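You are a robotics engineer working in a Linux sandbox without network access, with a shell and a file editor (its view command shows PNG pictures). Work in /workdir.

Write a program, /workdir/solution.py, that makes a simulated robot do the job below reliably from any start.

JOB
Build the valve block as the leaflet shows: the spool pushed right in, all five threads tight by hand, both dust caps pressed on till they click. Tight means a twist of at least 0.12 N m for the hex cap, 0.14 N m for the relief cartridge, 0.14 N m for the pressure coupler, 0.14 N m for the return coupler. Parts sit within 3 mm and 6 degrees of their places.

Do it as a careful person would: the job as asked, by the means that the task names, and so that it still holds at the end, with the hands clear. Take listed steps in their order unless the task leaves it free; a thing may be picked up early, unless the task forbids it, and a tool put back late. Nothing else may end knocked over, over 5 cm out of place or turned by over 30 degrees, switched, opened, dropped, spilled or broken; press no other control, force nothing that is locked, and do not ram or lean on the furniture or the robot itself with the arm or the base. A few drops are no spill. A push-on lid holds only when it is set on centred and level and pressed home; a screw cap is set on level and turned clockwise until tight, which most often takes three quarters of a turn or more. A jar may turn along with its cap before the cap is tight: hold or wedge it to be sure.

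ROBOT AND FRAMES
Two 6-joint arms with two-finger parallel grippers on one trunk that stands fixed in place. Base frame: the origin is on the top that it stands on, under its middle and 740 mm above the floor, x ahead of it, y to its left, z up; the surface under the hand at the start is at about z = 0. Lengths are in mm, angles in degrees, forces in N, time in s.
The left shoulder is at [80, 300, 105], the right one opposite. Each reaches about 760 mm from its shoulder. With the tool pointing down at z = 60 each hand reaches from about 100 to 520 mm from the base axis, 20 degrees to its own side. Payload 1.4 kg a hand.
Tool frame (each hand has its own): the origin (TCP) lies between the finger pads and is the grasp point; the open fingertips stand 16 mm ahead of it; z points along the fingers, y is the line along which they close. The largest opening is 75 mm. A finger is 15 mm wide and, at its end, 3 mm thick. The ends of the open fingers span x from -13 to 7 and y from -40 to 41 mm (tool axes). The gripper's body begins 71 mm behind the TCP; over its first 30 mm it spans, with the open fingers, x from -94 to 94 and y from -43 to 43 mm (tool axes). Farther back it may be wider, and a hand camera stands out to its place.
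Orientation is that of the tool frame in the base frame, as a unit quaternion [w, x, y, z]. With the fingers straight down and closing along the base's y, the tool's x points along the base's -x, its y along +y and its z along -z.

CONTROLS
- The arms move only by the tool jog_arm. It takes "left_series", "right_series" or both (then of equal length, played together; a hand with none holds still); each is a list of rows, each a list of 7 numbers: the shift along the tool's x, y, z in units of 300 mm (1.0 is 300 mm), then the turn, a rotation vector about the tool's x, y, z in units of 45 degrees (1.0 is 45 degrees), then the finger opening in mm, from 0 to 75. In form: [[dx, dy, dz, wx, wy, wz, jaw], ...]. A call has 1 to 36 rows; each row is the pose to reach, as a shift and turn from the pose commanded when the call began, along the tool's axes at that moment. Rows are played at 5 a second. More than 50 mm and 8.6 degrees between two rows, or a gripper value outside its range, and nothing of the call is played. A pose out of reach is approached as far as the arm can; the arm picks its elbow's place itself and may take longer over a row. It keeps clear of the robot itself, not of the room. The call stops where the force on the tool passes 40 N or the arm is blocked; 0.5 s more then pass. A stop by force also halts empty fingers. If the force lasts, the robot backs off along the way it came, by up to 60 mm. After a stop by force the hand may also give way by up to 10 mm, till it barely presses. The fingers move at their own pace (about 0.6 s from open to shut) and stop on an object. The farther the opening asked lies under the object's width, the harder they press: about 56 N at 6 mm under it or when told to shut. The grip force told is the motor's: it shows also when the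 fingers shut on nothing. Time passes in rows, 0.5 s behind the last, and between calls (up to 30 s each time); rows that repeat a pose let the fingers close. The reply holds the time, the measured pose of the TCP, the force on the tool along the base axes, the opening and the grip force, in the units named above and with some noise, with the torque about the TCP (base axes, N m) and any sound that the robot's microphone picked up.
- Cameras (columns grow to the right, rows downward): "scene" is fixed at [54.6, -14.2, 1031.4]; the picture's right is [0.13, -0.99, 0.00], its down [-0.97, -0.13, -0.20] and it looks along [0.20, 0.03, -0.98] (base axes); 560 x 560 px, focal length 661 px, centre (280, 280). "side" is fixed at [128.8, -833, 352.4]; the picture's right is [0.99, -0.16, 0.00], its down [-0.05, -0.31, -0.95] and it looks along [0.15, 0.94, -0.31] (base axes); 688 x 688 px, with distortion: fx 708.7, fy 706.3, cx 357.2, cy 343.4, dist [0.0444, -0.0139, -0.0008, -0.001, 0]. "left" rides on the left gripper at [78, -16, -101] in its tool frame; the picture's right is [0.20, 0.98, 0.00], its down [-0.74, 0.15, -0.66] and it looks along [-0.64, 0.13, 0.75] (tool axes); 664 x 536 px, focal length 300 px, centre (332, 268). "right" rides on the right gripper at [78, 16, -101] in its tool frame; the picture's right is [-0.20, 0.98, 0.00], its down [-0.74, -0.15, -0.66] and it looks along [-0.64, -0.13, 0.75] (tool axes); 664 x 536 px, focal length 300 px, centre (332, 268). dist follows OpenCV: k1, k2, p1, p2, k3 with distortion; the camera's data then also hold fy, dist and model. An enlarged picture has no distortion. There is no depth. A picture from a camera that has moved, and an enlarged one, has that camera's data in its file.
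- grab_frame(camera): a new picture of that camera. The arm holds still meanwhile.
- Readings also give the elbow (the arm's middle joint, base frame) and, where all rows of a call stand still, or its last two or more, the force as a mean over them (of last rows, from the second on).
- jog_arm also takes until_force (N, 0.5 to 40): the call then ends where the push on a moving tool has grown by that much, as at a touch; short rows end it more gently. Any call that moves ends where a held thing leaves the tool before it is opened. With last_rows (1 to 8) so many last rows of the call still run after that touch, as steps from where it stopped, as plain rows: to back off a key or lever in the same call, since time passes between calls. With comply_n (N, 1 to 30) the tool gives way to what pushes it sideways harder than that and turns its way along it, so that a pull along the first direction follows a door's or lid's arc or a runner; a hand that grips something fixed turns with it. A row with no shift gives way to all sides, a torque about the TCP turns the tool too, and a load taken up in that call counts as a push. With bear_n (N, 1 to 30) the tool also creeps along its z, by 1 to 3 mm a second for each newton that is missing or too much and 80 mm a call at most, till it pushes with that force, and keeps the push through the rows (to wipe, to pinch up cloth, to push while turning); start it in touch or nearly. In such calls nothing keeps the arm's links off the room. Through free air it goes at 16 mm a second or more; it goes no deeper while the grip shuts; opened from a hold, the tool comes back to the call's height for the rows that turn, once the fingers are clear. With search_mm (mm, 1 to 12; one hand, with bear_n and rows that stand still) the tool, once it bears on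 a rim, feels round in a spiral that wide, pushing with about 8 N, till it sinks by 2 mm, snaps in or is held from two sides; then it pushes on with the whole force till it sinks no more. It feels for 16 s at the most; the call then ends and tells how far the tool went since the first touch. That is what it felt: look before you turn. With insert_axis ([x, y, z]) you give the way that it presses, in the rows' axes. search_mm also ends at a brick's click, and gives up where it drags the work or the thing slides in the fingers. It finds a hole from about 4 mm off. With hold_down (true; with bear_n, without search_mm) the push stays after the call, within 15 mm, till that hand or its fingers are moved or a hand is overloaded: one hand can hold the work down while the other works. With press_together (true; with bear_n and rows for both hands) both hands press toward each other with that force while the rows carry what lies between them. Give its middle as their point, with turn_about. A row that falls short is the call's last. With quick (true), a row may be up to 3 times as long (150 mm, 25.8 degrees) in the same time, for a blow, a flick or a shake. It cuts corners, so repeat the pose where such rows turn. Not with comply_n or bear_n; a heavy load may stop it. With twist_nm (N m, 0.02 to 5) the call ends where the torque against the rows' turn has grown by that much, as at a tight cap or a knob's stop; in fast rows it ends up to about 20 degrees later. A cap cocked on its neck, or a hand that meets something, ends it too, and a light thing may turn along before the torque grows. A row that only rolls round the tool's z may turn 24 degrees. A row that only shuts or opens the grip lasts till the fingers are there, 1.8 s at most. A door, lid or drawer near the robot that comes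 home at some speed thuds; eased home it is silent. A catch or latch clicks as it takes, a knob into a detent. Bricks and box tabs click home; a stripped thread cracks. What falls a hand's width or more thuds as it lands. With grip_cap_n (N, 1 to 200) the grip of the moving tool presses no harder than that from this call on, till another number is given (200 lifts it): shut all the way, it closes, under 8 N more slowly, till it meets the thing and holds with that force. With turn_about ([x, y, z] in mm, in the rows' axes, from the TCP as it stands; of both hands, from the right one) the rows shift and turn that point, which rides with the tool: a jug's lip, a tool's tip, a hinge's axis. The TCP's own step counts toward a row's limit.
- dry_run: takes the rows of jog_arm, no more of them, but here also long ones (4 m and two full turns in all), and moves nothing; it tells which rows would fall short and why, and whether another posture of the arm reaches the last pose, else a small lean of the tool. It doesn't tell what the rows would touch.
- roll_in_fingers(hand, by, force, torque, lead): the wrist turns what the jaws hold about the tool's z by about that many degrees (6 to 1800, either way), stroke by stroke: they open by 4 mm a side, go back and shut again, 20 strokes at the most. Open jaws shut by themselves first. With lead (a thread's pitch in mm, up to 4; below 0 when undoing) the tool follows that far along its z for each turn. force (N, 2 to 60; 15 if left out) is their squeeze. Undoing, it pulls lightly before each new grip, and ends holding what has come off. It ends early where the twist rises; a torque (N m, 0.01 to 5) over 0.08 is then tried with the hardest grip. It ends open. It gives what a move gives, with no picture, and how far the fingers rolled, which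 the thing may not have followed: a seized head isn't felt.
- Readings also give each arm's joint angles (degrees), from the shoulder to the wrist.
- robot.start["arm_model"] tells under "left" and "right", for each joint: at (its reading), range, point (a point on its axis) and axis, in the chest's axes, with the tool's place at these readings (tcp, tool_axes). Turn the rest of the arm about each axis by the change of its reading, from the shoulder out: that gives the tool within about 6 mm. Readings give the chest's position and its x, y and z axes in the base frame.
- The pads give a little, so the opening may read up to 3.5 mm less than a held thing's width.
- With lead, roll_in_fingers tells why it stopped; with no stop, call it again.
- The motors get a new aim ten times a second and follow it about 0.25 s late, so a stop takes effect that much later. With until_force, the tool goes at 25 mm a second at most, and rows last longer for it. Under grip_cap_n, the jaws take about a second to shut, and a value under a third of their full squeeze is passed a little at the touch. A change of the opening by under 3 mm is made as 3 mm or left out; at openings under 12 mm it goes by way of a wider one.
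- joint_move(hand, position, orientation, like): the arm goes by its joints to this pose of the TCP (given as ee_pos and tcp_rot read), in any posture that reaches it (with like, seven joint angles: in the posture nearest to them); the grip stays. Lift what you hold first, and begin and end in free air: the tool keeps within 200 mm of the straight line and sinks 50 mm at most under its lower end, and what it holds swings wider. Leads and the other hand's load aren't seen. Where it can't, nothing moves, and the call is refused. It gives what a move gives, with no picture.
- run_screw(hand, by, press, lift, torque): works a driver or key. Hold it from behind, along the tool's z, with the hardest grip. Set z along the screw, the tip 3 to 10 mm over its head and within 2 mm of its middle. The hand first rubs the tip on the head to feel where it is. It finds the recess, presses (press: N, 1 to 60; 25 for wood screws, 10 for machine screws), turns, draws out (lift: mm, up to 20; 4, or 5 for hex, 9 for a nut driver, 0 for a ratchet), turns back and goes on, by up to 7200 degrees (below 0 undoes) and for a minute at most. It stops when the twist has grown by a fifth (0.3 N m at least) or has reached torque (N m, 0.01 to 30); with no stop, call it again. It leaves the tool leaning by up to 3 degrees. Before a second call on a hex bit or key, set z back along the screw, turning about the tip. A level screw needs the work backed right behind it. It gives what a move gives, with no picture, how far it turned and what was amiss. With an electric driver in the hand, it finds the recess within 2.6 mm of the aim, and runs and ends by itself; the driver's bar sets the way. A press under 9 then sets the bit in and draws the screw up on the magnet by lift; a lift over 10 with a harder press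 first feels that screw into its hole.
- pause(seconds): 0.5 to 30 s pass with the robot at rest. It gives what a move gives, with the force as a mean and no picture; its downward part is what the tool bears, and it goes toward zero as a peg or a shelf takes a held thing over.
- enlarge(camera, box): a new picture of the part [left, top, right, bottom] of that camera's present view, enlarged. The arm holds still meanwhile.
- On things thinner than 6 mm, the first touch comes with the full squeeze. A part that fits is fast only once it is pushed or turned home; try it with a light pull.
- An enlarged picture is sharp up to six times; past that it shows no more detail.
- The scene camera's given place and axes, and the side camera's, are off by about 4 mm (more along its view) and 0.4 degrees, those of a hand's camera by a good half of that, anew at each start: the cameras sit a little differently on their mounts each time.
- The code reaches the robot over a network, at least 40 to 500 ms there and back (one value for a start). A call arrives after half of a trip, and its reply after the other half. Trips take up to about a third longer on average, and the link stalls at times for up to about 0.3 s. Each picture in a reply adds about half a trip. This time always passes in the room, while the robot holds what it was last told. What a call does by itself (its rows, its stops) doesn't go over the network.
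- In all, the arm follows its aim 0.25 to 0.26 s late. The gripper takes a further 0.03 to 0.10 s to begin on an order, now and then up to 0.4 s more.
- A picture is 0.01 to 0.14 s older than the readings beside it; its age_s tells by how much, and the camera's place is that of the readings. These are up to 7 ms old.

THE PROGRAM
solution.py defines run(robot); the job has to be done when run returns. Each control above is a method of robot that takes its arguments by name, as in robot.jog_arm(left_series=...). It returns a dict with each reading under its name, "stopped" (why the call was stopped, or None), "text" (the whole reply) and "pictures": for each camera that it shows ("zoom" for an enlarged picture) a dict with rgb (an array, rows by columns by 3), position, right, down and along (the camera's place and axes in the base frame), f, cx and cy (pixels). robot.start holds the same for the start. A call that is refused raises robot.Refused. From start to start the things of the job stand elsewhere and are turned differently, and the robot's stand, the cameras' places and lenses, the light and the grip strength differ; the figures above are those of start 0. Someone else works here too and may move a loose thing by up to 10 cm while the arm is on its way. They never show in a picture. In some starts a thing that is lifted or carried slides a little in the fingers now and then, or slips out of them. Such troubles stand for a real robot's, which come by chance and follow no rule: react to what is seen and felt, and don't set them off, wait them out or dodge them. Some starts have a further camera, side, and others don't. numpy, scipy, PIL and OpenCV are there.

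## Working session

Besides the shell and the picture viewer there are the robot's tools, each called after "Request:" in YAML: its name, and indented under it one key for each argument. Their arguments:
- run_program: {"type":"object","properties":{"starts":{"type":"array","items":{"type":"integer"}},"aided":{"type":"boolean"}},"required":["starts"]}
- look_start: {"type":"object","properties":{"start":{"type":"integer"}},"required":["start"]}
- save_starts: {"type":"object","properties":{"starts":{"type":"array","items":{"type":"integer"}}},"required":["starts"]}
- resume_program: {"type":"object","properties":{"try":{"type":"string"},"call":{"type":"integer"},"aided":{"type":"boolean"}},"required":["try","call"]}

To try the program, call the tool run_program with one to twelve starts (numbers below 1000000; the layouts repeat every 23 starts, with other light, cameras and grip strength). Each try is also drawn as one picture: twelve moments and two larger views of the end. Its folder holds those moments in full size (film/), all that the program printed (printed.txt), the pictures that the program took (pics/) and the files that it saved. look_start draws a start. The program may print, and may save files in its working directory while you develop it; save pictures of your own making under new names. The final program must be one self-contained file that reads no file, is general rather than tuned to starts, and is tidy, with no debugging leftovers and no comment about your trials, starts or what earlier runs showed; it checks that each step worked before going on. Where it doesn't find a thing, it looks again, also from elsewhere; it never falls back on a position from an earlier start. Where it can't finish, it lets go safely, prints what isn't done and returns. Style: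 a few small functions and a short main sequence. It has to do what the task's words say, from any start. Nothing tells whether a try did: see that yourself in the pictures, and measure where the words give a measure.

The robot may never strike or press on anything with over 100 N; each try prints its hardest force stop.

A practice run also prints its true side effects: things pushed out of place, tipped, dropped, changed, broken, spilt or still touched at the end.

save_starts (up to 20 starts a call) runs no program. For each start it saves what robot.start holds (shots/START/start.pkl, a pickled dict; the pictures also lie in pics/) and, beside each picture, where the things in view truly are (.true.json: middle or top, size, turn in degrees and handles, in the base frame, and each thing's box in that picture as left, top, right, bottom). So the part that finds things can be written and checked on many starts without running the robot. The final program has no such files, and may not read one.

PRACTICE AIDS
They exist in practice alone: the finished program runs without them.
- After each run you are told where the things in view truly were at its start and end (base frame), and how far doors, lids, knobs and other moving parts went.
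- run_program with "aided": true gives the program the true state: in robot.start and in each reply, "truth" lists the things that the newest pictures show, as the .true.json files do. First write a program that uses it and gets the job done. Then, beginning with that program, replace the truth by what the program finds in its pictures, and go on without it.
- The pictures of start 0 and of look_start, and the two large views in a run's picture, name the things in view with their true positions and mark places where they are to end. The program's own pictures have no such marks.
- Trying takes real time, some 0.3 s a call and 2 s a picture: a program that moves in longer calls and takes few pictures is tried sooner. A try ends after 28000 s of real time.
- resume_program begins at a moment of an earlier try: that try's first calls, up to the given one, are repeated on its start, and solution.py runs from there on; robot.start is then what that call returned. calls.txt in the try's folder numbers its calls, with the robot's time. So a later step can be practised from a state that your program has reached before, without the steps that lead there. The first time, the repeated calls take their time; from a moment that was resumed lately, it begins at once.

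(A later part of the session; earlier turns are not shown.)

Request:
run_program:
  starts: [123,124,125,127,128,129,131,132,133,134,136,137]
  aided: true

```text
start 123: the program ran to its end; ended at 2516 s after 1517 calls; force stops 0; side effects: none; picture: runs/019_start123/film.png
truly, at the start (base frame, mm): poppet middle [374.0, 251.0, 9.0], turned -174.0 degrees; poppet spring middle [184.0, -29.0, 8.0], turned -178.0 degrees; poppet middle [360.0, -70.0, 9.0], turned 36.0 degrees; poppet spring middle [295.0, -186.0, 8.0], turned -103.0 degrees; control spool middle [225.0, -318.0, 23.0], turned 180.0 degrees; hex cap middle [430.0, 202.0, 10.0], turned -106.0 degrees; hex cap middle [384.0, -6.0, 10.0], turned 116.0 degrees; relief cartridge middle [148.0, 59.0, 13.0], turned 126.0 degrees; pressure coupler middle [152.0, -209.0, 12.0], turned 44.0 degrees; return coupler middle [278.0, -368.0, 14.0], turned -177.0 degrees; dust cap middle [215.0, 272.0, 9.0], turned 24.0 degrees; dust cap middle [407.0, 303.0, 11.0], turned 80.0 degrees; leaflet middle [556.0, -138.0, 133.0], turned -79.0 degrees; valve block middle [275.0, -70.0, 34.0], turned -90.0 degrees; seal box middle [703.0, 345.0, 30.0], turned -100.0 degrees; seal box middle [695.0, 480.0, 30.0], turned -94.0 degrees
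truly, at the end (base frame, mm): poppet middle [247.0, -18.0, 27.0], turned 129.0 degrees; poppet spring middle [248.0, -18.0, 44.0], turned -145.0 degrees; control spool middle [275.0, -128.0, 38.0], turned 180.0 degrees; hex cap middle [247.0, -68.0, 62.0], turned -133.0 degrees; hex cap middle [247.0, -18.0, 62.0], turned 70.0 degrees; relief cartridge middle [247.0, -120.0, 69.0], turned 79.0 degrees; pressure coupler middle [304.0, -40.0, 72.0], turned 91.0 degrees; return coupler middle [304.0, -100.0, 77.0], turned -172.0 degrees; dust cap middle [304.0, -40.0, 88.0], turned -42.0 degrees; dust cap middle [304.0, -100.0, 105.0], turned 48.0 degrees; valve block middle [275.0, -70.0, 34.0], turned -90.0 degrees; leaflet middle [556.0, -138.0, 133.0], turned -79.0 degrees
poppet at CV1: the poppet isn't where it was
blue dust cap at T: the blue dust cap at T doesn't go in

start 124: the program ran to its end; ended at 2081 s after 1032 calls; force stops 0; side effects: none; picture: runs/019_start124/film.png
truly, at the start (base frame, mm): poppet middle [172.0, 217.0, 9.0], turned 157.0 degrees; poppet spring middle [364.0, -70.0, 8.0], turned -88.0 degrees; poppet middle [213.0, 43.0, 9.0], turned 82.0 degrees; poppet spring middle [156.0, 153.0, 8.0], turned -32.0 degrees; control spool middle [225.0, -318.0, 23.0], turned 180.0 degrees; hex cap middle [420.0, 156.0, 10.0], turned 16.0 degrees; hex cap middle [384.0, 57.0, 10.0], turned -5.0 degrees; relief cartridge middle [259.0, 49.0, 13.0], turned -70.0 degrees; pressure coupler middle [159.0, -107.0, 12.0], turned -101.0 degrees; return coupler middle [292.0, -428.0, 14.0], turned -85.0 degrees; dust cap middle [192.0, 294.0, 9.0], turned -108.0 degrees; dust cap middle [271.0, 318.0, 11.0], turned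 -180.0 degrees; valve block middle [275.0, -70.0, 34.0], turned -90.0 degrees; seal box middle [703.0, 345.0, 30.0], turned -100.0 degrees; leaflet middle [600.0, -21.0, 133.0], turned -91.0 degrees; seal box middle [695.0, 480.0, 30.0], turned -94.0 degrees
truly, at the end (base frame, mm): poppet middle [247.0, -17.0, 27.0], turned -5.0 degrees; poppet middle [247.0, -68.0, 27.0], turned -32.0 degrees; poppet spring middle [246.0, -18.0, 44.0], turned -165.0 degrees; control spool middle [275.0, -128.0, 38.0], turned 180.0 degrees; hex cap middle [247.0, -68.0, 62.0], turned 0.0 degrees; hex cap middle [247.0, -18.0, 62.0], turned 1.0 degrees; relief cartridge middle [247.0, -120.0, 69.0], turned 89.0 degrees; pressure coupler middle [304.0, -40.0, 72.0], turned -30.0 degrees; return coupler middle [304.0, -100.0, 77.0], turned -154.0 degrees; dust cap middle [304.0, -40.0, 88.0], turned 47.0 degrees; dust cap middle [304.0, -100.0, 105.0], turned 154.0 degrees; valve block middle [275.0, -70.0, 34.0], turned -90.0 degrees

start 125: the program ran to its end; ended at 2281 s after 1150 calls; force stops 0; side effects: none; picture: runs/019_start125/film.png
truly, at the start (base frame, mm): poppet middle [282.0, 148.0, 7.0], turned -146.0 degrees; poppet spring middle [145.0, 286.0, 8.0], turned 23.0 degrees; poppet middle [263.0, 387.0, 9.0], turned 28.0 degrees; poppet spring middle [392.0, 231.0, 8.0], turned 9.0 degrees; control spool middle [225.0, -218.0, 23.0], turned 180.0 degrees; hex cap middle [325.0, 252.0, 18.0], turned -90.0 degrees; hex cap middle [388.0, 129.0, 10.0], turned 75.0 degrees; relief cartridge middle [155.0, -123.0, 13.0], turned 97.0 degrees; pressure coupler middle [439.0, -213.0, 12.0], turned -36.0 degrees; return coupler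 middle [178.0, -370.0, 14.0], turned -20.0 degrees; dust cap middle [154.0, 327.0, 9.0], turned -135.0 degrees; dust cap middle [359.0, 294.0, 11.0], turned 175.0 degrees; leaflet middle [550.0, 99.0, 133.0], turned -80.0 degrees; valve block middle [275.0, 30.0, 34.0], turned -90.0 degrees; seal box middle [703.0, 445.0, 30.0], turned -100.0 degrees; carton middle [695.0, -480.0, 55.0], turned -89.0 degrees
truly, at the end (base frame, mm): poppet middle [247.0, 32.0, 27.0], turned -175.0 degrees; poppet spring middle [248.0, 82.0, 44.0], turned 48.0 degrees; poppet middle [247.0, 82.0, 27.0], turned -76.0 degrees; poppet spring middle [247.0, 33.0, 44.0], turned 129.0 degrees; control spool middle [275.0, -28.0, 38.0], turned 180.0 degrees; hex cap middle [247.0, 82.0, 62.0], turned -110.0 degrees; hex cap middle [247.0, 32.0, 62.0], turned -140.0 degrees; relief cartridge middle [247.0, -20.0, 69.0], turned 108.0 degrees; pressure coupler middle [304.0, 60.0, 72.0], turned 75.0 degrees; return coupler middle [304.0, 0.0, 77.0], turned 138.0 degrees; dust cap middle [304.0, 60.0, 88.0], turned -130.0 degrees; dust cap middle [304.0, 0.0, 105.0], turned 113.0 degrees; valve block middle [275.0, 30.0, 34.0], turned -90.0 degrees; leaflet middle [550.0, 99.0, 133.0], turned -80.0 degrees

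start 127: the program ran to its end; ended at 3906 s after 1742 calls; force stops 0; side effects: none; picture: runs/019_start127/film.png
truly, at the start (base frame, mm): poppet middle [335.0, 387.0, 9.0], turned 172.0 degrees; poppet spring middle [314.0, 430.0, 8.0], turned -158.0 degrees; poppet middle [172.0, 253.0, 9.0], turned -41.0 degrees; poppet spring middle [337.0, 308.0, 8.0], turned 114.0 degrees; control spool middle [225.0, -218.0, 23.0], turned 180.0 degrees; hex cap middle [411.0, 166.0, 10.0], turned 103.0 degrees; hex cap middle [428.0, 112.0, 10.0], turned -52.0 degrees; relief cartridge middle [80.0, -122.0, 13.0], turned 22.0 degrees; pressure coupler middle [79.0, -37.0, 12.0], turned -7.0 degrees; return coupler middle [136.0, -4.0, 14.0], turned 171.0 degrees; dust cap middle [147.0, 420.0, 9.0], turned 98.0 degrees; dust cap middle [385.0, 320.0, 11.0], turned -125.0 degrees; valve block middle [275.0, 30.0, 34.0], turned -90.0 degrees; leaflet middle [573.0, 19.0, 133.0], turned -89.0 degrees; seal box middle [703.0, 445.0, 30.0], turned -100.0 degrees; carton middle [695.0, -480.0, 55.0], turned -89.0 degrees
truly, at the end (base frame, mm): poppet middle [247.0, 32.0, 27.0], turned 22.0 degrees; poppet spring middle [247.0, 33.0, 44.0], turned 103.0 degrees; poppet middle [247.0, 82.0, 27.0], turned 178.0 degrees; poppet spring middle [247.0, 82.0, 44.0], turned 77.0 degrees; control spool middle [275.0, -28.0, 38.0], turned 180.0 degrees; hex cap middle [247.0, 82.0, 62.0], turned 115.0 degrees; hex cap middle [247.0, 32.0, 62.0], turned 1.0 degrees; relief cartridge middle [247.0, -20.0, 69.0], turned -139.0 degrees; pressure coupler middle [304.0, 60.0, 76.0], turned 48.0 degrees; return coupler middle [136.0, -4.0, 14.0], turned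 171.0 degrees; dust cap middle [147.0, 420.0, 9.0], turned 98.0 degrees; dust cap middle [385.0, 320.0, 11.0], turned -125.0 degrees; valve block middle [275.0, 30.0, 34.0], turned -90.0 degrees
pressure coupler at P: the fingers missed the pressure coupler
pressure coupler at P: the fingers missed the pressure coupler
pressure coupler at P: the fingers missed the pressure coupler
pressure coupler at P: the right arm was stopped: it fell short
pressure coupler at P: the right arm was stopped: it fell short
pressure coupler at P: the right arm was stopped: it fell short
Giving up: the pressure coupler at P could not be fitted. Not done: pressure coupler at P, return coupler at T, red dust cap at P, blue dust cap at T.

start 128: the program ran to its end; ended at 4021 s after 1830 calls; force stops 0; side effects: none; picture: runs/019_start128/film.png
truly, at the start (base frame, mm): poppet middle [339.0, 133.0, 9.0], turned 144.0 degrees; poppet spring middle [355.0, 411.0, 8.0], turned 99.0 degrees; poppet middle [172.0, 15.0, 9.0], turned -168.0 degrees; poppet spring middle [423.0, 109.0, 8.0], turned 107.0 degrees; control spool middle [225.0, -218.0, 23.0], turned 180.0 degrees; hex cap middle [395.0, 217.0, 10.0], turned 30.0 degrees; hex cap middle [406.0, 160.0, 10.0], turned -148.0 degrees; relief cartridge middle [276.0, -217.0, 13.0], turned 160.0 degrees; pressure coupler middle [404.0, -149.0, 12.0], turned -1.0 degrees; return coupler middle [413.0, -67.0, 14.0], turned -8.0 degrees; dust cap middle [141.0, 283.0, 9.0], turned -2.0 degrees; dust cap middle [461.0, 221.0, 11.0], turned -122.0 degrees; valve block middle [275.0, 30.0, 34.0], turned -90.0 degrees; leaflet middle [582.0, -40.0, 133.0], turned -96.0 degrees; seal box middle [703.0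, 445.0, 30.0], turned -100.0 degrees; carton middle [695.0, -480.0, 55.0], turned -89.0 degrees
truly, at the end (base frame, mm): poppet middle [247.0, 83.0, 27.0], turned 25.0 degrees; poppet spring middle [246.0, 33.0, 44.0], turned 21.0 degrees; poppet middle [247.0, 32.0, 27.0], turned -171.0 degrees; poppet spring middle [247.0, 83.0, 44.0], turned 166.0 degrees; control spool middle [275.0, -28.0, 38.0], turned 180.0 degrees; hex cap middle [247.0, 82.0, 62.0], turned 11.0 degrees; hex cap middle [247.0, 32.0, 62.0], turned 165.0 degrees; relief cartridge middle [247.0, -20.0, 69.0], turned 99.0 degrees; pressure coupler middle [304.0, 60.0, 72.0], turned -146.0 degrees; return coupler middle [304.0, 0.0, 77.0], turned -150.0 degrees; dust cap middle [141.0, 283.0, 9.0], turned -2.0 degrees; dust cap middle [461.0, 221.0, 11.0], turned -122.0 degrees; valve block middle [275.0, 30.0, 34.0], turned -90.0 degrees
red dust cap at P: neither hand can take the red dust cap to its place
red dust cap at P: neither hand can take the red dust cap to its place
red dust cap at P: neither hand can take the red dust cap to its place
red dust cap at P: neither hand can take the red dust cap to its place
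red dust cap at P: neither hand can take the red dust cap to its place
red dust cap at P: neither hand can take the red dust cap to its place
red dust cap at P: neither hand can take the red dust cap to its place
red dust cap at P: neither hand can take the red dust cap to its place
red dust cap at P: neither hand can take the red dust cap to its place
red dust cap at P: neither hand can take the red dust cap to its place
red dust cap at P: neither hand can take the red dust cap to its place
red dust cap at P: neither hand can take the red dust cap to its place
Giving up: the red dust cap at P could not be fitted. Not done: red dust cap at P, blue dust cap at T.

start 129: the program ran to its end; ended at 2316 s after 1128 calls; force stops 0; side effects: none; picture: runs/019_start129/film.png
truly, at the start (base frame, mm): poppet middle [412.0, 180.0, 9.0], turned 162.0 degrees; poppet spring middle [406.0, 289.0, 8.0], turned 159.0 degrees; poppet middle [157.0, -6.0, 9.0], turned -5.0 degrees; poppet spring middle [319.0, -42.0, 8.0], turned -87.0 degrees; control spool middle [225.0, -168.0, 23.0], turned 180.0 degrees; hex cap middle [367.0, 354.0, 10.0], turned 92.0 degrees; hex cap middle [407.0, 139.0, 10.0], turned 160.0 degrees; relief cartridge middle [279.0, -241.0, 13.0], turned 172.0 degrees; pressure coupler middle [441.0, -105.0, 12.0], turned 44.0 degrees; return coupler middle [246.0, -32.0, 14.0], turned -93.0 degrees; dust cap middle [149.0, 250.0, 9.0], turned 171.0 degrees; dust cap middle [178.0, 450.0, 11.0], turned -68.0 degrees; leaflet middle [590.0, 157.0, 133.0], turned -85.0 degrees; valve block middle [275.0, 80.0, 34.0], turned -90.0 degrees; carton middle [695.0, -430.0, 55.0], turned -89.0 degrees; seal box middle [703.0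, 495.0, 30.0], turned -100.0 degrees
truly, at the end (base frame, mm): poppet middle [247.0, 132.0, 27.0], turned 57.0 degrees; poppet spring middle [247.0, 132.0, 44.0], turned -166.0 degrees; poppet middle [247.0, 82.0, 27.0], turned 67.0 degrees; poppet spring middle [248.0, 82.0, 44.0], turned -75.0 degrees; control spool middle [275.0, 22.0, 38.0], turned 180.0 degrees; hex cap middle [247.0, 82.0, 62.0], turned 10.0 degrees; hex cap middle [247.0, 132.0, 62.0], turned -161.0 degrees; relief cartridge middle [247.0, 30.0, 69.0], turned 86.0 degrees; pressure coupler middle [304.0, 110.0, 72.0], turned -19.0 degrees; return coupler middle [304.0, 50.0, 77.0], turned 115.0 degrees; dust cap middle [304.0, 110.0, 88.0], turned -134.0 degrees; dust cap middle [304.0, 50.0, 105.0], turned 162.0 degrees; valve block middle [275.0, 80.0, 34.0], turned -90.0 degrees; leaflet middle [590.0, 157.0, 133.0], turned -85.0 degrees
poppet at CV1: the poppet isn't where it was
relief cartridge at RV: the fingers missed the relief cartridge

start 131: the program ran to its end; ended at 1671 s after 859 calls; force stops 0; side effects: none; picture: runs/019_start131/film.png
truly, at the start (base frame, mm): poppet middle [360.0, 236.0, 9.0], turned 105.0 degrees; poppet spring middle [328.0, 370.0, 8.0], turned -51.0 degrees; poppet middle [206.0, 29.0, 9.0], turned 54.0 degrees; poppet spring middle [78.0, 483.0, 8.0], turned 166.0 degrees; control spool middle [175.0, -68.0, 23.0], turned 180.0 degrees; hex cap middle [344.0, 328.0, 10.0], turned -44.0 degrees; hex cap middle [317.0, 479.0, 10.0], turned 98.0 degrees; relief cartridge middle [70.0, 81.0, 13.0], turned 9.0 degrees; pressure coupler middle [421.0, -18.0, 12.0], turned -154.0 degrees; return coupler middle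 [369.0, 129.0, 14.0], turned -11.0 degrees; dust cap middle [16.0, 443.0, 9.0], turned 172.0 degrees; dust cap middle [230.0, 612.0, 11.0], turned -88.0 degrees; leaflet middle [525.0, 239.0, 133.0], turned -94.0 degrees; valve block middle [225.0, 180.0, 34.0], turned -90.0 degrees; carton middle [645.0, -330.0, 55.0], turned -89.0 degrees; seal box middle [653.0, 595.0, 30.0], turned -100.0 degrees
truly, at the end (base frame, mm): poppet middle [197.0, 232.0, 27.0], turned 33.0 degrees; poppet spring middle [197.0, 231.0, 44.0], turned -75.0 degrees; poppet middle [197.0, 182.0, 27.0], turned 116.0 degrees; poppet spring middle [198.0, 181.0, 44.0], turned 12.0 degrees; control spool middle [175.0, -68.0, 23.0], turned 180.0 degrees; hex cap middle [354.0, 257.0, 11.0], turned -135.0 degrees; hex cap middle [197.0, 232.0, 62.0], turned 49.0 degrees; relief cartridge middle [70.0, 81.0, 13.0], turned 9.0 degrees; pressure coupler middle [421.0, -18.0, 12.0], turned -154.0 degrees; return coupler middle [369.0, 129.0, 14.0], turned -11.0 degrees; dust cap middle [16.0, 443.0, 9.0], turned 172.0 degrees; dust cap middle [230.0, 612.0, 11.0], turned -88.0 degrees; valve block middle [225.0, 180.0, 34.0], turned -90.0 degrees; leaflet middle [525.0, 239.0, 133.0], turned -94.0 degrees
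hex cap at CV2: the left arm was stopped: stopped in row 5 (left hand): the held thing left the tool; the commanded pose is now the measured one
Giving up: no hex cap is to be found. Not done: hex cap at CV2, relief cartridge at RV, spool at the side bore, pressure coupler at P, return coupler at T, red dust cap at P, blue dust cap at T.

start 132: the program ran to its end; ended at 3203 s after 2038 calls; force stops 0; side effects: none; picture: runs/019_start132/film.png
truly, at the start (base frame, mm): poppet middle [284.0, 135.0, 9.0], turned 79.0 degrees; poppet spring middle [375.0, 32.0, 8.0], turned -177.0 degrees; poppet middle [411.0, 38.0, 9.0], turned -154.0 degrees; poppet spring middle [162.0, 228.0, 8.0], turned -95.0 degrees; control spool middle [225.0, -218.0, 23.0], turned 180.0 degrees; hex cap middle [411.0, 212.0, 10.0], turned 61.0 degrees; hex cap middle [396.0, 150.0, 10.0], turned -95.0 degrees; relief cartridge middle [389.0, -281.0, 13.0], turned 114.0 degrees; pressure coupler middle [122.0, 41.0, 12.0], turned 160.0 degrees; return coupler middle [131.0, -131.0, 14.0], turned 1.0 degrees; dust cap middle [170.0, 311.0, 9.0], turned 144.0 degrees; dust cap middle [380.0, 394.0, 11.0], turned 173.0 degrees; leaflet middle [578.0, 116.0, 133.0], turned -87.0 degrees; valve block middle [275.0, 30.0, 34.0], turned -90.0 degrees; seal box middle [703.0, 445.0, 30.0], turned -100.0 degrees; carton middle [695.0, -480.0, 55.0], turned -89.0 degrees
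truly, at the end (base frame, mm): poppet middle [247.0, 82.0, 27.0], turned -141.0 degrees; poppet spring middle [248.0, 33.0, 44.0], turned 159.0 degrees; poppet middle [248.0, 33.0, 27.0], turned 133.0 degrees; poppet spring middle [247.0, 83.0, 44.0], turned -159.0 degrees; control spool middle [275.0, -28.0, 38.0], turned -180.0 degrees; hex cap middle [247.0, 32.0, 62.0], turned 10.0 degrees; hex cap middle [247.0, 82.0, 62.0], turned -50.0 degrees; relief cartridge middle [247.0, -20.0, 69.0], turned 110.0 degrees; pressure coupler middle [147.0, -69.0, 12.0], turned 136.0 degrees; return coupler middle [131.0, -131.0, 14.0], turned 1.0 degrees; dust cap middle [170.0, 311.0, 9.0], turned 144.0 degrees; dust cap middle [380.0, 394.0, 11.0], turned 173.0 degrees; valve block middle [275.0, 30.0, 34.0], turned -90.0 degrees
poppet at CV1: the poppet isn't where it was
pressure coupler at P: the fingers missed the pressure coupler
pressure coupler at P: the fingers missed the pressure coupler
pressure coupler at P: the left arm can't go that way
pressure coupler at P: the left arm can't go that way
pressure coupler at P: the pressure coupler at P doesn't go in
pressure coupler at P: the pressure coupler at P doesn't go in
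pressure coupler at P: the fingers missed the pressure coupler
pressure coupler at P: the fingers missed the pressure coupler
pressure coupler at P: the fingers missed the pressure coupler
pressure coupler at P: the fingers missed the pressure coupler
pressure coupler at P: the fingers missed the pressure coupler
Giving up: the pressure coupler at P could not be fitted. Not done: pressure coupler at P, return coupler at T, red dust cap at P, blue dust cap at T.

start 133: the program ran to its end; ended at 2501 s after 1306 calls; force stops 0; side effects: none; picture: runs/019_start133/film.png
truly, at the start (base frame, mm): poppet middle [303.0, -36.0, 9.0], turned -109.0 degrees; poppet spring middle [201.0, -108.0, 8.0], turned 87.0 degrees; poppet middle [149.0, -338.0, 9.0], turned 81.0 degrees; poppet spring middle [175.0, -225.0, 8.0], turned 158.0 degrees; control spool middle [225.0, -418.0, 23.0], turned 180.0 degrees; hex cap middle [415.0, 97.0, 10.0], turned 8.0 degrees; hex cap middle [405.0, -3.0, 10.0], turned -132.0 degrees; relief cartridge middle [133.0, -93.0, 13.0], turned -9.0 degrees; pressure coupler middle [528.0, -466.0, 12.0], turned 45.0 degrees; return coupler middle [400.0, -195.0, 14.0], turned 76.0 degrees; dust cap middle [68.0, 119.0, 9.0], turned 75.0 degrees; dust cap middle [318.0, 237.0, 11.0], turned 137.0 degrees; valve block middle [275.0, -170.0, 34.0], turned -90.0 degrees; leaflet middle [578.0, -162.0, 133.0], turned -84.0 degrees; seal box middle [695.0, 380.0, 30.0], turned -94.0 degrees; seal box middle [703.0, 245.0, 30.0], turned -100.0 degrees
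truly, at the end (base frame, mm): poppet spring middle [248.0, -167.0, 44.0], turned 104.0 degrees; poppet middle [247.0, -168.0, 27.0], turned 81.0 degrees; poppet spring middle [246.0, -118.0, 44.0], turned 87.0 degrees; control spool middle [275.0, -228.0, 38.0], turned 180.0 degrees; hex cap middle [247.0, -118.0, 62.0], turned -120.0 degrees; hex cap middle [247.0, -168.0, 62.0], turned 150.0 degrees; relief cartridge middle [247.0, -220.0, 69.0], turned 58.0 degrees; pressure coupler middle [304.0, -140.0, 72.0], turned 46.0 degrees; return coupler middle [304.0, -200.0, 77.0], turned 63.0 degrees; dust cap middle [304.0, -140.0, 88.0], turned 2.0 degrees; dust cap middle [304.0, -200.0, 105.0], turned 98.0 degrees; valve block middle [275.0, -170.0, 34.0], turned -90.0 degrees; leaflet middle [578.0, -162.0, 133.0], turned -84.0 degrees

start 134: the program ran to its end; ended at 2372 s after 1160 calls; force stops 0; side effects: none; picture: runs/019_start134/film.png
truly, at the start (base frame, mm): poppet middle [128.0, 229.0, 9.0], turned 127.0 degrees; poppet spring middle [301.0, 217.0, 8.0], turned -17.0 degrees; poppet middle [135.0, 112.0, 9.0], turned 61.0 degrees; poppet spring middle [191.0, 198.0, 8.0], turned 44.0 degrees; control spool middle [175.0, -168.0, 23.0], turned 180.0 degrees; hex cap middle [379.0, 372.0, 10.0], turned 24.0 degrees; hex cap middle [385.0, 303.0, 10.0], turned -140.0 degrees; relief cartridge middle [119.0, 18.0, 13.0], turned 91.0 degrees; pressure coupler middle [221.0, -165.0, 12.0], turned 130.0 degrees; return coupler middle [62.0, -132.0, 14.0], turned -8.0 degrees; dust cap middle [-12.0, 292.0, 9.0], turned 86.0 degrees; dust cap middle [143.0, 466.0, 11.0], turned 23.0 degrees; leaflet middle [478.0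, 38.0, 133.0], turned -105.0 degrees; valve block middle [225.0, 80.0, 34.0], turned -90.0 degrees; carton middle [645.0, -430.0, 55.0], turned -89.0 degrees; seal box middle [653.0, 495.0, 30.0], turned -100.0 degrees
truly, at the end (base frame, mm): poppet middle [197.0, 132.0, 27.0], turned 168.0 degrees; poppet spring middle [196.0, 83.0, 44.0], turned -14.0 degrees; control spool middle [225.0, 22.0, 38.0], turned 0.0 degrees; hex cap middle [197.0, 132.0, 62.0], turned -65.0 degrees; hex cap middle [197.0, 82.0, 62.0], turned 120.0 degrees; relief cartridge middle [197.0, 30.0, 69.0], turned -40.0 degrees; pressure coupler middle [254.0, 110.0, 72.0], turned -19.0 degrees; return coupler middle [254.0, 50.0, 77.0], turned 26.0 degrees; dust cap middle [254.0, 110.0, 88.0], turned -73.0 degrees; dust cap middle [254.0, 50.0, 105.0], turned -120.0 degrees; valve block middle [225.0, 80.0, 34.0], turned -90.0 degrees; leaflet middle [478.0, 38.0, 133.0], turned -105.0 degrees
relief cartridge at RV: the relief cartridge isn't where it was
pressure coupler at P: the fingers missed the pressure coupler
pressure coupler at P: the right arm finds no free way

start 136: the program crashed; ended at 5308 s after 2722 calls; force stops 1, the hardest at 40 N; side effects: none; picture: runs/019_start136/film.png
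truly, at the start (base frame, mm): poppet middle [318.0, 135.0, 9.0], turned 96.0 degrees; poppet spring middle [279.0, 255.0, 8.0], turned -109.0 degrees; poppet middle [235.0, 98.0, 9.0], turned -171.0 degrees; poppet spring middle [300.0, -106.0, 10.0], turned 149.0 degrees; control spool middle [175.0, -268.0, 23.0], turned 180.0 degrees; hex cap middle [390.0, 225.0, 10.0], turned -2.0 degrees; hex cap middle [336.0, 60.0, 10.0], turned 58.0 degrees; relief cartridge middle [177.0, 90.0, 13.0], turned 132.0 degrees; pressure coupler middle [347.0, -9.0, 12.0], turned 98.0 degrees; return coupler middle [57.0, -136.0, 14.0], turned 44.0 degrees; dust cap middle [41.0, 178.0, 9.0], turned -59.0 degrees; dust cap middle [132.0, 351.0, 11.0], turned 157.0 degrees; leaflet middle [530.0, -76.0, 133.0], turned -96.0 degrees; seal box middle [653.0, 395.0, 30.0], turned -100.0 degrees; valve block middle [225.0, -20.0, 34.0], turned -90.0 degrees; carton middle [645.0, -530.0, 55.0], turned -89.0 degrees
truly, at the end (base frame, mm): poppet middle [197.0, -18.0, 27.0], turned 124.0 degrees; poppet spring middle [198.0, 32.0, 44.0], turned -139.0 degrees; poppet middle [197.0, 32.0, 27.0], turned 152.0 degrees; poppet spring middle [197.0, -19.0, 44.0], turned -135.0 degrees; control spool middle [225.0, -78.0, 38.0], turned 180.0 degrees; hex cap middle [197.0, -18.0, 62.0], turned 50.0 degrees; hex cap middle [197.0, 32.0, 62.0], turned 81.0 degrees; relief cartridge middle [197.0, -70.0, 69.0], turned 91.0 degrees; pressure coupler middle [254.0, 10.0, 72.0], turned -40.0 degrees; return coupler middle [254.0, -50.0, 77.0], turned -150.0 degrees; dust cap middle [254.0, 10.0, 88.0], turned -129.0 degrees; dust cap middle [397.0, 287.0, 13.0], turned 154.0 degrees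; valve block middle [225.0, -20.0, 34.0], turned -90.0 degrees; leaflet middle [530.0, -76.0, 133.0], turned -96.0 degrees
l short
red dust cap at P: the left arm was stopped: it fell short
red dust cap at P: the left arm finds no free way
red dust cap at P: the red dust cap isn't in the fingers as it should be
blue dust cap at T: the left arm was stopped: it fell short
blue dust cap at T: the fingers missed the blue dust cap
blue dust cap at T: the fingers missed the blue dust cap
blue dust cap at T: the left arm can't go that way
blue dust cap at T: the blue dust cap isn't where it was
blue dust cap at T: the blue dust cap isn't where it was
blue dust cap at T: the blue dust cap isn't where it was
blue dust cap at T: the blue dust cap isn't in the fingers as it should be
blue dust cap at T: the blue dust cap isn't where it was
Traceback (most recent call last):
  File "solution.py", line 1604, in run
    build(bench, todo[0])
    ~~~~~^^^^^^^^^^^^^^^^
  File "solution.py", line 1577, in build
    part, felt = part or choose(bench, step.shape), False
                         ~~~~~~^^^^^^^^^^^^^^^^^^^
  File "solution.py", line 1298, in choose
    survey(bench, [shape], around, searches.pop())
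    ~~~~~~^^^^^^^^^^^^^^^^^^^^^^^^^^^^^^^^^^^^^^^^
  File "solution.py", line 1079, in survey
    done |= scan(bench, point + 10 * Z, spots)
            ~~~~^^^^^^^^^^^^^^^^^^^^^^^^^^^^^^
  File "solution.py", line 1102, in scan
    tried.append(inspect(bench, arm, guess.middle(), max(90, guess.shape.length + 25)) or guess)
                 ~~~~~~~^^^^^^^^^^^^^^^^^^^^^^^^^^^^^^^^^^^^^^^^^^^^^^^^^^^^^^^^^^^^^^
  File "solution.py", line 1055, in inspect
    part = recognise(picture, middle - 10 * Z)
  File "solution.py", line 855, in recognise
    log("    rivals", [(p.shape.name[:4], int(np.degrees(np.arccos(p.place[2, 2]))), round(float(p.score), 2), round(float(p.trust()), 2)) for p in sorted(rivals, key=lambda p: -p.score)[:3]]) #dbg
    ~~~^^^^^^^^^^^^^^^^^^^^^^^^^^^^^^^^^^^^^^^^^^^^^^^^^^^^^^^^^^^^^^^^^^^^^^^^^^^^^^^^^^^^^^^^^^^^^^^^^^^^^^^^^^^^^^^^^^^^^^^^^^^^^^^^^^^^^^^^^^^^^^^^^^^^^^^^^^^^^^^^^^^^^^^^^^^^^^^^^^^^^^^^^
  File "solution.py", line 1620, in log
    if time.time()-T0>7500 and 'over' not in DEV: DEV['over']=1;raise RuntimeError('time cap')
                                                                ^^^^^^^^^^^^^^^^^^^^^^^^^^^^^^
RuntimeError: time cap

start 137: the program ran to its end; ended at 2652 s after 1108 calls; force stops 0; side effects: none; picture: runs/019_start137/film.png
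truly, at the start (base frame, mm): poppet middle [148.0, 430.0, 9.0], turned -47.0 degrees; poppet spring middle [189.0, 388.0, 8.0], turned -43.0 degrees; poppet middle [276.0, 350.0, 9.0], turned 17.0 degrees; poppet spring middle [141.0, 119.0, 8.0], turned 69.0 degrees; control spool middle [225.0, -168.0, 23.0], turned 180.0 degrees; hex cap middle [387.0, 379.0, 10.0], turned -103.0 degrees; hex cap middle [405.0, 130.0, 10.0], turned -176.0 degrees; relief cartridge middle [155.0, -160.0, 13.0], turned -169.0 degrees; pressure coupler middle [278.0, -153.0, 12.0], turned 150.0 degrees; return coupler middle [395.0, -45.0, 14.0], turned 82.0 degrees; dust cap middle [141.0, 281.0, 9.0], turned 80.0 degrees; dust cap middle [146.0, 353.0, 11.0], turned 54.0 degrees; leaflet middle [590.0, 127.0, 133.0], turned -89.0 degrees; valve block middle [275.0, 80.0, 34.0], turned -90.0 degrees; carton middle [695.0, -430.0, 55.0], turned -89.0 degrees; seal box middle [703.0, 495.0, 30.0], turned -100.0 degrees
truly, at the end (base frame, mm): poppet middle [247.0, 82.0, 27.0], turned 177.0 degrees; poppet spring middle [247.0, 132.0, 44.0], turned 158.0 degrees; poppet middle [247.0, 132.0, 27.0], turned -81.0 degrees; control spool middle [281.0, -69.0, 10.0], turned -17.0 degrees; hex cap middle [247.0, 132.0, 62.0], turned 140.0 degrees; hex cap middle [247.0, 82.0, 62.0], turned -170.0 degrees; relief cartridge middle [247.0, 30.0, 69.0], turned 100.0 degrees; pressure coupler middle [275.0, -159.0, 12.0], turned 144.0 degrees; return coupler middle [395.0, -45.0, 14.0], turned 82.0 degrees; dust cap middle [141.0, 281.0, 9.0], turned 80.0 degrees; dust cap middle [146.0, 353.0, 11.0], turned 54.0 degrees; valve block middle [275.0, 80.0, 34.0], turned -90.0 degrees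; leaflet middle [590.0, 127.0, 133.0], turned -89.0 degrees
spool at the side bore: the right arm was stopped: stopped in row 6 (right hand): the held thing left the tool; the commanded pose is now the measured one
Giving up: no spool is to be found. Not done: spool at the side bore, pressure coupler at P, return coupler at T, red dust cap at P, blue dust cap at T.
```

```bash
cd /workdir; cat tmp/L; tmp/L 019_start127 170 | awk '/== pressure/{p=1} p' | head -150
```

```text
#!/bin/bash
sed 's/  */ /g; s/\[ /[/g; s/ \]/]/g; s/ \[\]//; s/^ //' /workdir/runs/$1/log.txt | cut -c1-${2:-150}
2809/189 == pressure coupler at P
2814/191 rivals [('pres', 90, 0.39, 0.81), ('popp', 88, 0.24, 0.48), ('popp', 89, 0.2, 0.38)]
2814/191 #185 pressure coupler 0.81
2815/191 direct right 50.396008650508065
2815/191 move right 50 True pitch 50.0
2815/191 play 15.9996535761768 16.0 [4.5 4.5 4.5 4.5]
2821/192 #186 pre 0.66
2821/192 pre 0.66 [1.1 0.4 0.7]
2823/192 !! lag [90.5 -28.7 155.1 11.2 4.2 4.1] [90.1 -32.1 151.7 17. 4.2 3.4] [0. 0. 0. 0. 0. 0.]
2825/192 !! short [90.5 -28.7 155.1 11.2 4.2 4.1] [90.1 -32.1 151.7 17. 4.2 3.4] [0. 0. 0. 0. 0. 0.] time: 1846.3|left_ee_pos: [265.1, 298.9, 344.9]|left_tcp_rot: [0.392,
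2826/192 !! lag [90.7 -28.7 155.9 10.9 4.9 4.4] [90.3 -31.9 151.6 17.2 4.2 3.5] [0. 0. 0. 0. 0. 0.]
2828/192 !! short [90.7 -28.7 155.9 10.9 4.9 4.4] [90.2 -31.9 151.6 17.1 4.2 3.4] [0. 0. 0. 0. 0. 0.] time: 1849.3|left_ee_pos: [265.2, 298.9, 344.9]|left_tcp_rot: [0.392
2830/192 !! lag [90.7 -28.7 155.9 10.9 5.3 4.4] [90.2 -31.9 151.6 17.1 4.2 3.4] [0. 0. 0. 0. 0. 0.]
2831/192 !! short [90.7 -28.7 155.9 10.9 5.3 4.4] [90.2 -31.9 151.6 17.1 4.2 3.5] [0. 0. 0. 0. 0. 0.] time: 1852.3|left_ee_pos: [265.2, 298.9, 344.9]|left_tcp_rot: [0.392
2833/192 !! lag [90.7 -28.7 155.9 10.9 5.3 4.4] [90.2 -31.9 151.6 17.1 4.2 3.5] [0. 0. 0. 0. 0. 0.]
2834/192 !! short [90.7 -28.7 155.9 10.9 5.3 4.4] [90.2 -31.9 151.6 17.1 4.2 3.5] [0. 0. 0. 0. 0. 0.] time: 1855.3|left_ee_pos: [265.2, 298.9, 344.9]|left_tcp_rot: [0.392
2835/192 !! lag [90.7 -28.7 155.9 10.9 5.3 4.4] [90.2 -31.9 151.6 17.1 4.2 3.5] [0. 0. 0. 0. 0. 0.]
2837/192 !! short [90.7 -28.7 155.9 10.9 5.3 4.4] [90.2 -31.9 151.6 17.1 4.2 3.5] [0. 0. 0. 0. 0. 0.] time: 1858.3|left_ee_pos: [265.2, 298.9, 344.9]|left_tcp_rot: [0.392
2837/192 settle [12.6 12.2 12.2 12.2 12.2]
2839/192 !! lag [90.7 -28.7 155.9 10.9 5.3 4.4] [90.2 -31.9 151.6 17.1 4.3 3.5] [0. 0. 0. 0. 0. 0.]
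2841/192 !! short [90.7 -28.7 155.9 10.9 5.3 4.4] [90.2 -31.9 151.6 17.1 4.3 3.5] [0. 0. 0. 0. 0. 0.] time: 1862.1|left_ee_pos: [265.2, 298.9, 344.9]|left_tcp_rot: [0.392
2841/192 grip 0.0 15.9996535761768
2841/192 !! setback the fingers missed the pressure coupler
2842/192 !! lag [90.5 -31.5 151.9 16.2 4.7 3.8] [90. -33.4 148.8 20.8 4. 3.3] [-0. -0.1 -0.2 -0.5 0. 0.]
2844/192 !! short [90.5 -31.5 151.9 16.2 4.7 3.8] [90. -33.4 148.8 20.8 4. 3.3] [-0. -0.1 -0.2 -0.5 0. 0.] time: 1865.1|left_ee_pos: [265.2, 298.9, 345.0]|left_tcp_rot: [
2844/192 !! lag [90.5 -31.5 151.9 16.2 4.7 3.8] [89.9 -33.4 148.6 21. 4. 3.3] [-0. -0.1 -0.2 -0.5 0. 0.]
2846/192 !! short [90.5 -31.5 151.9 16.2 4.7 3.8] [89.9 -33.4 148.6 21. 4. 3.3] [-0. -0.1 -0.2 -0.5 0. 0.] time: 1868.3|left_ee_pos: [265.2, 298.9, 345.0]|left_tcp_rot: [
2848/192 !! lag [89.4 -35.5 140.7 30.3 3.4 2.7] [89.2 -35.8 137.2 33.5 2.9 2.5] [0. 0. 0. 0. 0. 0.]
2854/192 !! lag [54.8 -2. 114.3 67.5 -21. 63.8] [54.8 -2.6 110.3 71.7 -21.4 62.8] [0. 0. 0. 0. 0. 0.]
2856/192 !! short [54.8 -2. 114.3 67.5 -21. 63.8] [54.8 -2.6 110.3 71.6 -21.4 62.8] [0. 0. 0. 0. 0. 0.] time: 1879.6|left_ee_pos: [265.2, 298.9, 345.0]|left_tcp_rot: [0.3
2859/194 rivals [('pres', 90, 0.35, 0.58), ('popp', 89, 0.23, 0.52), ('popp', 88, 0.19, 0.33)]
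2859/194 #187 pressure coupler 0.58
2859/194 direct right 66.334776782066
2865/198 move right 63 False pitch 70.0
2865/198 play 15.999570780366208 16.0 [3.9 3.9 3.9 3.9]
2874/198 !! lag [88.7 -14.1 130.7 39.2 2.5 4.1] [88.4 -15. 126.9 43.5 1.8 4.1] [0. 0. 0. 0. 0. 0.]
2876/198 !! short [88.7 -14.1 130.7 39.2 2.5 4.1] [88.4 -15. 126.9 43.5 1.8 4.1] [0. 0. 0. 0. 0. 0.] time: 1892.0|left_ee_pos: [265.2, 298.9, 345.1]|left_tcp_rot: [0.392,
2878/199 #188 pre 0.57
2878/199 pre 0.57 [-0.2 0. 0.9]
2881/199 !! lag [88.3 -9.2 136.1 30.9 0.9 2.3] [88. -11.9 133.1 35.2 0.3 1.7] [0. 0. 0. 0. 0. 0.]
2883/199 !! short [88.3 -9.2 136.1 30.9 0.9 2.3] [88.1 -11.5 133.1 35.2 0.5 1.7] [0. 0. 0. 0. 0. 0.] time: 1897.5|left_ee_pos: [265.2, 298.9, 345.1]|left_tcp_rot: [0.392,
2884/199 !! lag [88.6 -8.8 136.7 30.5 1.8 3.3] [88.1 -11.5 133.6 34.9 0.9 2.4] [0. 0. 0. 0. 0. 0.]
2886/199 !! short [88.6 -8.8 136.7 30.5 1.8 3.3] [88.2 -11.4 133.6 34.9 1. 2.4] [0. 0. 0. 0. 0. 0.] time: 1900.5|left_ee_pos: [265.2, 298.8, 345.1]|left_tcp_rot: [0.392, 
2887/199 !! lag [88.7 -8.8 136.7 30.5 2.1 3.4] [88.2 -11.4 133.6 34.9 1. 2.4] [0. 0. 0. 0. 0. 0.]
2889/199 !! short [88.7 -8.8 136.7 30.5 2.1 3.4] [88.2 -11.4 133.6 34.9 1. 2.4] [0. 0. 0. 0. 0. 0.] time: 1903.6|left_ee_pos: [265.2, 298.8, 345.1]|left_tcp_rot: [0.392, 
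2890/199 !! lag [88.8 -8.8 136.7 30.5 2.1 3.4] [88.4 -11.3 133.6 34.9 1.1 2.4] [0. 0. 0. 0. 0. 0.]
2892/199 !! short [88.8 -8.8 136.7 30.5 2.1 3.4] [88.4 -11.3 133.6 34.9 1.1 2.4] [0. 0. 0. 0. 0. 0.] time: 1906.5|left_ee_pos: [265.2, 298.8, 345.1]|left_tcp_rot: [0.392,
2893/199 !! lag [87.8 -8.8 136.7 30.5 2.1 3.4] [87.8 -11.2 133.6 35. 1.4 2.6] [0. 0. 0. 0. 0. 0.]
2895/199 !! short [87.8 -8.8 136.7 30.5 2.1 3.4] [87.6 -11.2 133.6 35. 1.3 2.6] [0. 0. 0. 0. 0. 0.] time: 1909.8|left_ee_pos: [265.2, 298.8, 345.1]|left_tcp_rot: [0.392, 
2896/199 !! lag [88.6 -8.8 136.7 30.5 2.1 3.4] [88. -11.2 133.6 34.9 1.4 2.7] [0. 0. 0. 0. 0. 0.]
2898/199 !! short [88.6 -8.8 136.7 30.5 2.1 3.4] [88. -11.2 133.6 34.9 1.4 2.7] [0. 0. 0. 0. 0. 0.] time: 1912.8|left_ee_pos: [265.2, 298.8, 345.2]|left_tcp_rot: [0.392, 
2899/199 !! lag [88.9 -8.8 136.7 30.5 2.1 3.4] [88.4 -11.2 133.6 34.9 1.4 2.7] [0. 0. 0. 0. 0. 0.]
2900/199 !! short [88.9 -8.8 136.7 30.5 2.1 3.4] [88.4 -11.2 133.6 34.9 1.4 2.7] [0. 0. 0. 0. 0. 0.] time: 1915.8|left_ee_pos: [265.2, 298.8, 345.2]|left_tcp_rot: [0.392,
2900/199 settle [11.5 9.8 9.7 9.4 9.4 9.2 9.1]
2902/199 !! lag [88.9 -8.8 136.7 30.5 2.1 3.4] [88.6 -11.1 133.6 34.9 1.5 2.7] [0. 0. 0. 0. 0. 0.]
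2903/199 !! short [88.9 -8.8 136.7 30.5 2.1 3.4] [88.6 -11.1 133.6 34.9 1.5 2.7] [0. 0. 0. 0. 0. 0.] time: 1919.6|left_ee_pos: [265.2, 298.8, 345.2]|left_tcp_rot: [0.393,
2903/199 grip 0.0 15.999570780366208
2903/199 !! setback the fingers missed the pressure coupler
2904/199 !! lag [88.9 -10.6 134. 34.4 1.8 3.] [88.6 -12. 131.1 38.2 1.5 2.6] [-0. -0.1 -0.1 -0.2 0. -0.]
2906/199 !! lag [88.9 -10.6 134. 34.4 1.8 3.] [88.6 -12.1 131.1 38.3 1.3 2.6] [-0. -0.1 -0.1 -0.2 0. -0.]
2910/199 !! lag [87.8 -14.5 123.8 47.2 1.4 2.] [87.6 -14.9 120.5 50.7 0.9 1.8] [0. 0. 0. 0. 0. 0.]
2914/199 !! lag [31.2 13.2 77.7 83.7 -25.1 60.8] [31.4 14. 72.5 87.6 -25.7 60.1] [0. 0. 0. 0. 0. 0.]
2916/199 !! short [31.2 13.2 77.7 83.7 -25.1 60.8] [31.3 14. 72.5 87.6 -25.7 60.1] [0. 0. 0. 0. 0. 0.] time: 1936.8|left_ee_pos: [265.2, 298.8, 345.2]|left_tcp_rot: [0.39
2917/199 #189 tile
2925/205 guess blue dust cap 0.2 [233.8 -250.9 11.8]
2932/206 rivals [('blue', 0, 0.13, 0.16), ('blue', 60, 0.12, 0.17), ('blue', 60, 0.11, 0.11)]
2932/206 #190 blue dust cap 0.16
2932/206 guess pressure coupler 0.19 [239.8 -67.9 20.]
2935/207 rivals [('reli', 89, 0.17, 0.18), ('pres', 89, 0.16, 0.26), ('pres', 87, 0.13, 0.22)]
2935/207 #191 relief cartridge 0.18
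2935/207 guess blue dust cap 0.17 [232.3 -183.4 22.]
2939/208 rivals [('blue', 61, 0.14, 0.23), ('blue', 61, 0.13, 0.16), ('blue', 60, 0.13, 0.14)]
2939/208 #192 blue dust cap 0.23
2939/208 guess hex cap 0.15 [221.8 -75.4 9.5]
2943/209 rivals [('pres', 88, 0.13, 0.24), ('hex ', 63, 0.12, 0.11), ('hex ', 0, 0.12, 0.07)]
2943/209 #193 pressure coupler 0.24
2943/209 survey [259.3 -7.9 60.] 30 219 3
2945/209 !! lag [26.7 11.6 74. 82.2 -15.2 69.6] [31.3 14. 72.4 87.5 -25.7 60.6] [0. 0. 0. 0. 0. 0.]
2947/209 !! short [26.7 11.6 74. 82.2 -15.2 69.6] [31.2 14. 72.4 87.5 -25.7 60.6] [0. 0. 0. 0. 0. 0.] time: 1953.0|left_ee_pos: [265.2, 298.8, 345.2]|left_tcp_rot: [0.393
2948/209 !! view failed right [27.1 12.1 73.5 82.6 -15.6 69.2]
2952/210 #194 tile
2953/211 guess hex cap 0.26 [305.8 -24.4 69.5]
2957/212 rivals [('hex ', 63, 0.17, 0.16), ('hex ', 63, 0.17, 0.17), ('hex ', 64, 0.17, 0.17)]
2957/212 #195 hex cap 0.16
2957/212 guess hex cap 0.2 [329.8 -72.4 9.5]
2961/213 rivals [('hex ', 0, 0.15, 0.14), ('pres', 90, 0.13, 0.18), ('hex ', 63, 0.11, 0.1)]
2961/213 #196 hex cap 0.14
2961/213 guess hex cap 0.19 [329.8 -28.9 9.5]
2964/214 rivals [('hex ', 0, 0.12, 0.11), ('popp', 90, 0.12, 0.2), ('hex ', 65, 0.11, 0.1)]
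2964/214 #197 hex cap 0.11
2964/214 guess hex cap 0.18 [334.3 -52.9 10.4]
2967/216 rivals [('hex ', 63, 0.13, 0.14), ('hex ', 63, 0.12, 0.09), ('pres', 90, 0.12, 0.18)]
2967/216 #198 hex cap 0.14
2967/216 survey [304.3 -7.9 60.] 14 189 3
2975/216 #199 tile
2978/219 guess hex cap 0.25 [215.8 89.6 17.5]
2983/220 rivals [('hex ', 0, 0.18, 0.17), ('pres', 90, 0.16, 0.26), ('popp', 179, 0.15, 0.41)]
2983/220 #200 hex cap 0.17
2983/220 guess red dust cap 0.16 [146.8 377.6 9.]
2986/221 rivals [('red ', 89, 0.62, 0.91), ('red ', 88, 0.39, 0.45), ('red ', 90, 0.38, 0.43)]
2986/221 #201 red dust cap 0.91
2986/221 guess hex cap 0.16 [40.3 184.1 9.5]
2990/222 rivals [('hex ', 63, 0.13, 0.11), ('hex ', 1, 0.12, 0.1), ('pres', 89, 0.1, 0.13)]
2990/222 #202 hex cap 0.11
2990/222 survey [214.3 82.1 8.] 21 175 3
2995/222 #203 tile
2998/225 guess blue dust cap 0.21 [208.3 158.6 20.]
3003/226 rivals [('blue', 1, 0.17, 0.21), ('blue', 61, 0.14, 0.18), ('blue', 60, 0.13, 0.18)]
3003/226 #204 blue dust cap 0.21
3003/226 guess blue dust cap 0.19 [332.8 158.6 11.]
3006/227 rivals [('blue', 0, 0.15, 0.2), ('blue', 60, 0.13, 0.18), ('blue', 61, 0.12, 0.17)]
3006/227 #205 blue dust cap 0.20
3006/227 guess blue dust cap 0.18 [212.8 244.1 11.8]
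3009/228 rivals [('blue', 63, 0.13, 0.2), ('blue', 60, 0.11, 0.16), ('blue', 61, 0.09, 0.13)]
3009/228 #206 blue dust cap 0.20
3009/228 survey [259.3 127.1 -0.] 15 154 3
3016/228 #207 tile
3020/231 guess blue dust cap 0.21 [232.3 -252.4 11.8]
3024/232 rivals [('blue', 61, 0.17, 0.18), ('blue', 1, 0.15, 0.17), ('blue', 61, 0.15, 0.15)]
3024/232 #208 blue dust cap 0.18
3024/232 guess blue dust cap 0.17 [308.8 -162.4 29.]
3029/233 rivals [('blue', 60, 0.13, 0.19), ('blue', 61, 0.13, 0.18), ('blue', 0, 0.12, 0.16)]
3029/233 #209 blue dust cap 0.19
3029/233 guess blue dust cap 0.16 [340.3 -160.9 11.]
3032/234 rivals [('blue', 60, 0.14, 0.2), ('blue', 0, 0.12, 0.17), ('blue', 60, 0.12, 0.15)]
3032/234 #210 blue dust cap 0.20
3032/234 survey [304.3 -142.9 0.] 23 139 3
3036/234 #211 tile
3040/237 guess pressure coupler 0.2 [77.8 -60.4 12.]
3045/238 rivals [('pres', 92, 0.3, 0.56), ('pres', 88, 0.16, 0.29), ('popp', 0, 0.15, 0.35)]
3045/238 #212 pressure coupler 0.56
3045/238 guess hex cap 0.17 [-22.7 -49.9 10.4]
3048/239 rivals [('pres', 89, 0.12, 0.27), ('hex ', 64, 0.12, 0.15), ('hex ', 63, 0.12, 0.12)]
3048/239 #213 pressure coupler 0.27
3048/239 survey [169.3 37.1 -0.] 14 116 3
3056/239 #214 tile
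3058/240 guess poppet 0.21 [311.8 290.6 25.]
3061/241 rivals [('popp', 178, 0.15, 0.39), ('popp', 0, 0.14, 0.33), ('pres', 89, 0.12, 0.2)]
3061/241 #215 poppet 0.39
3061/241 guess blue dust cap 0.19 [335.8 242.6 11.]
3064/242 rivals [('blue', 0, 0.11, 0.14), ('blue', 60, 0.11, 0.14), ('blue', 61, 0.1, 0.12)]
3064/242 #216 blue dust cap 0.14
3064/242 survey [304.3 217.1 9.] 18 102 3
3068/242 #217 tile
3070/244 guess blue dust cap 0.77 [382.3 295.1 11.]
3072/244 rivals [('blue', 0, 0.62, 1.15), ('blue', 59, 0.5, 0.78), ('blue', 60, 0.42, 0.55)]
3072/244 #218 blue dust cap 1.15
3072/244 guess poppet 0.16 [359.8 377.6 7.5]
3075/245 rivals [('popp', 90, 0.2, 0.06), ('popp', 0, 0.16, 0.0), ('popp', 90, 0.16, 0.02)]
3075/245 #219 poppet 0.06
```

```bash
cd /workdir && ls runs/019_start127 | grep -v '^d[0-9]' ; grep -n -B3 -A3 ' 1846\.' runs/019_start127/calls.txt | cut -c1-260 | head -20; for r in runs/019_*; do echo $r $(grep -c '!! short' $r/log.txt) $(grep -c '!! lag' $r/log.txt) $(grep -c 'resync refused' $r/log.txt) $(grep -c 'view failed' $r/log.txt); done
```

```text
calls.txt
film
film.png
log.txt
pics
printed.txt
solution.py
856-856 1841.6 s jog_arm
857-857 1842.0 s enlarge
858-858 1844.4 s jog_arm
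859:859 1846.3 s pause
860-860 1847.5 s jog_arm
861-861 1849.3 s pause
862-862 1850.4 s jog_arm
runs/019_start123 6 8 0 0
runs/019_start124 0 4 0 0
runs/019_start125 7 11 0 3
runs/019_start127 98 130 0 8
runs/019_start128 27 50 0 6
runs/019_start129 20 23 0 1
runs/019_start131 40 45 0 3
runs/019_start132 6 15 0 0
runs/019_start133 6 8 1 1
runs/019_start134 3 4 0 1
runs/019_start136 146 265 4 29
runs/019_start137 8 11 0 6
```

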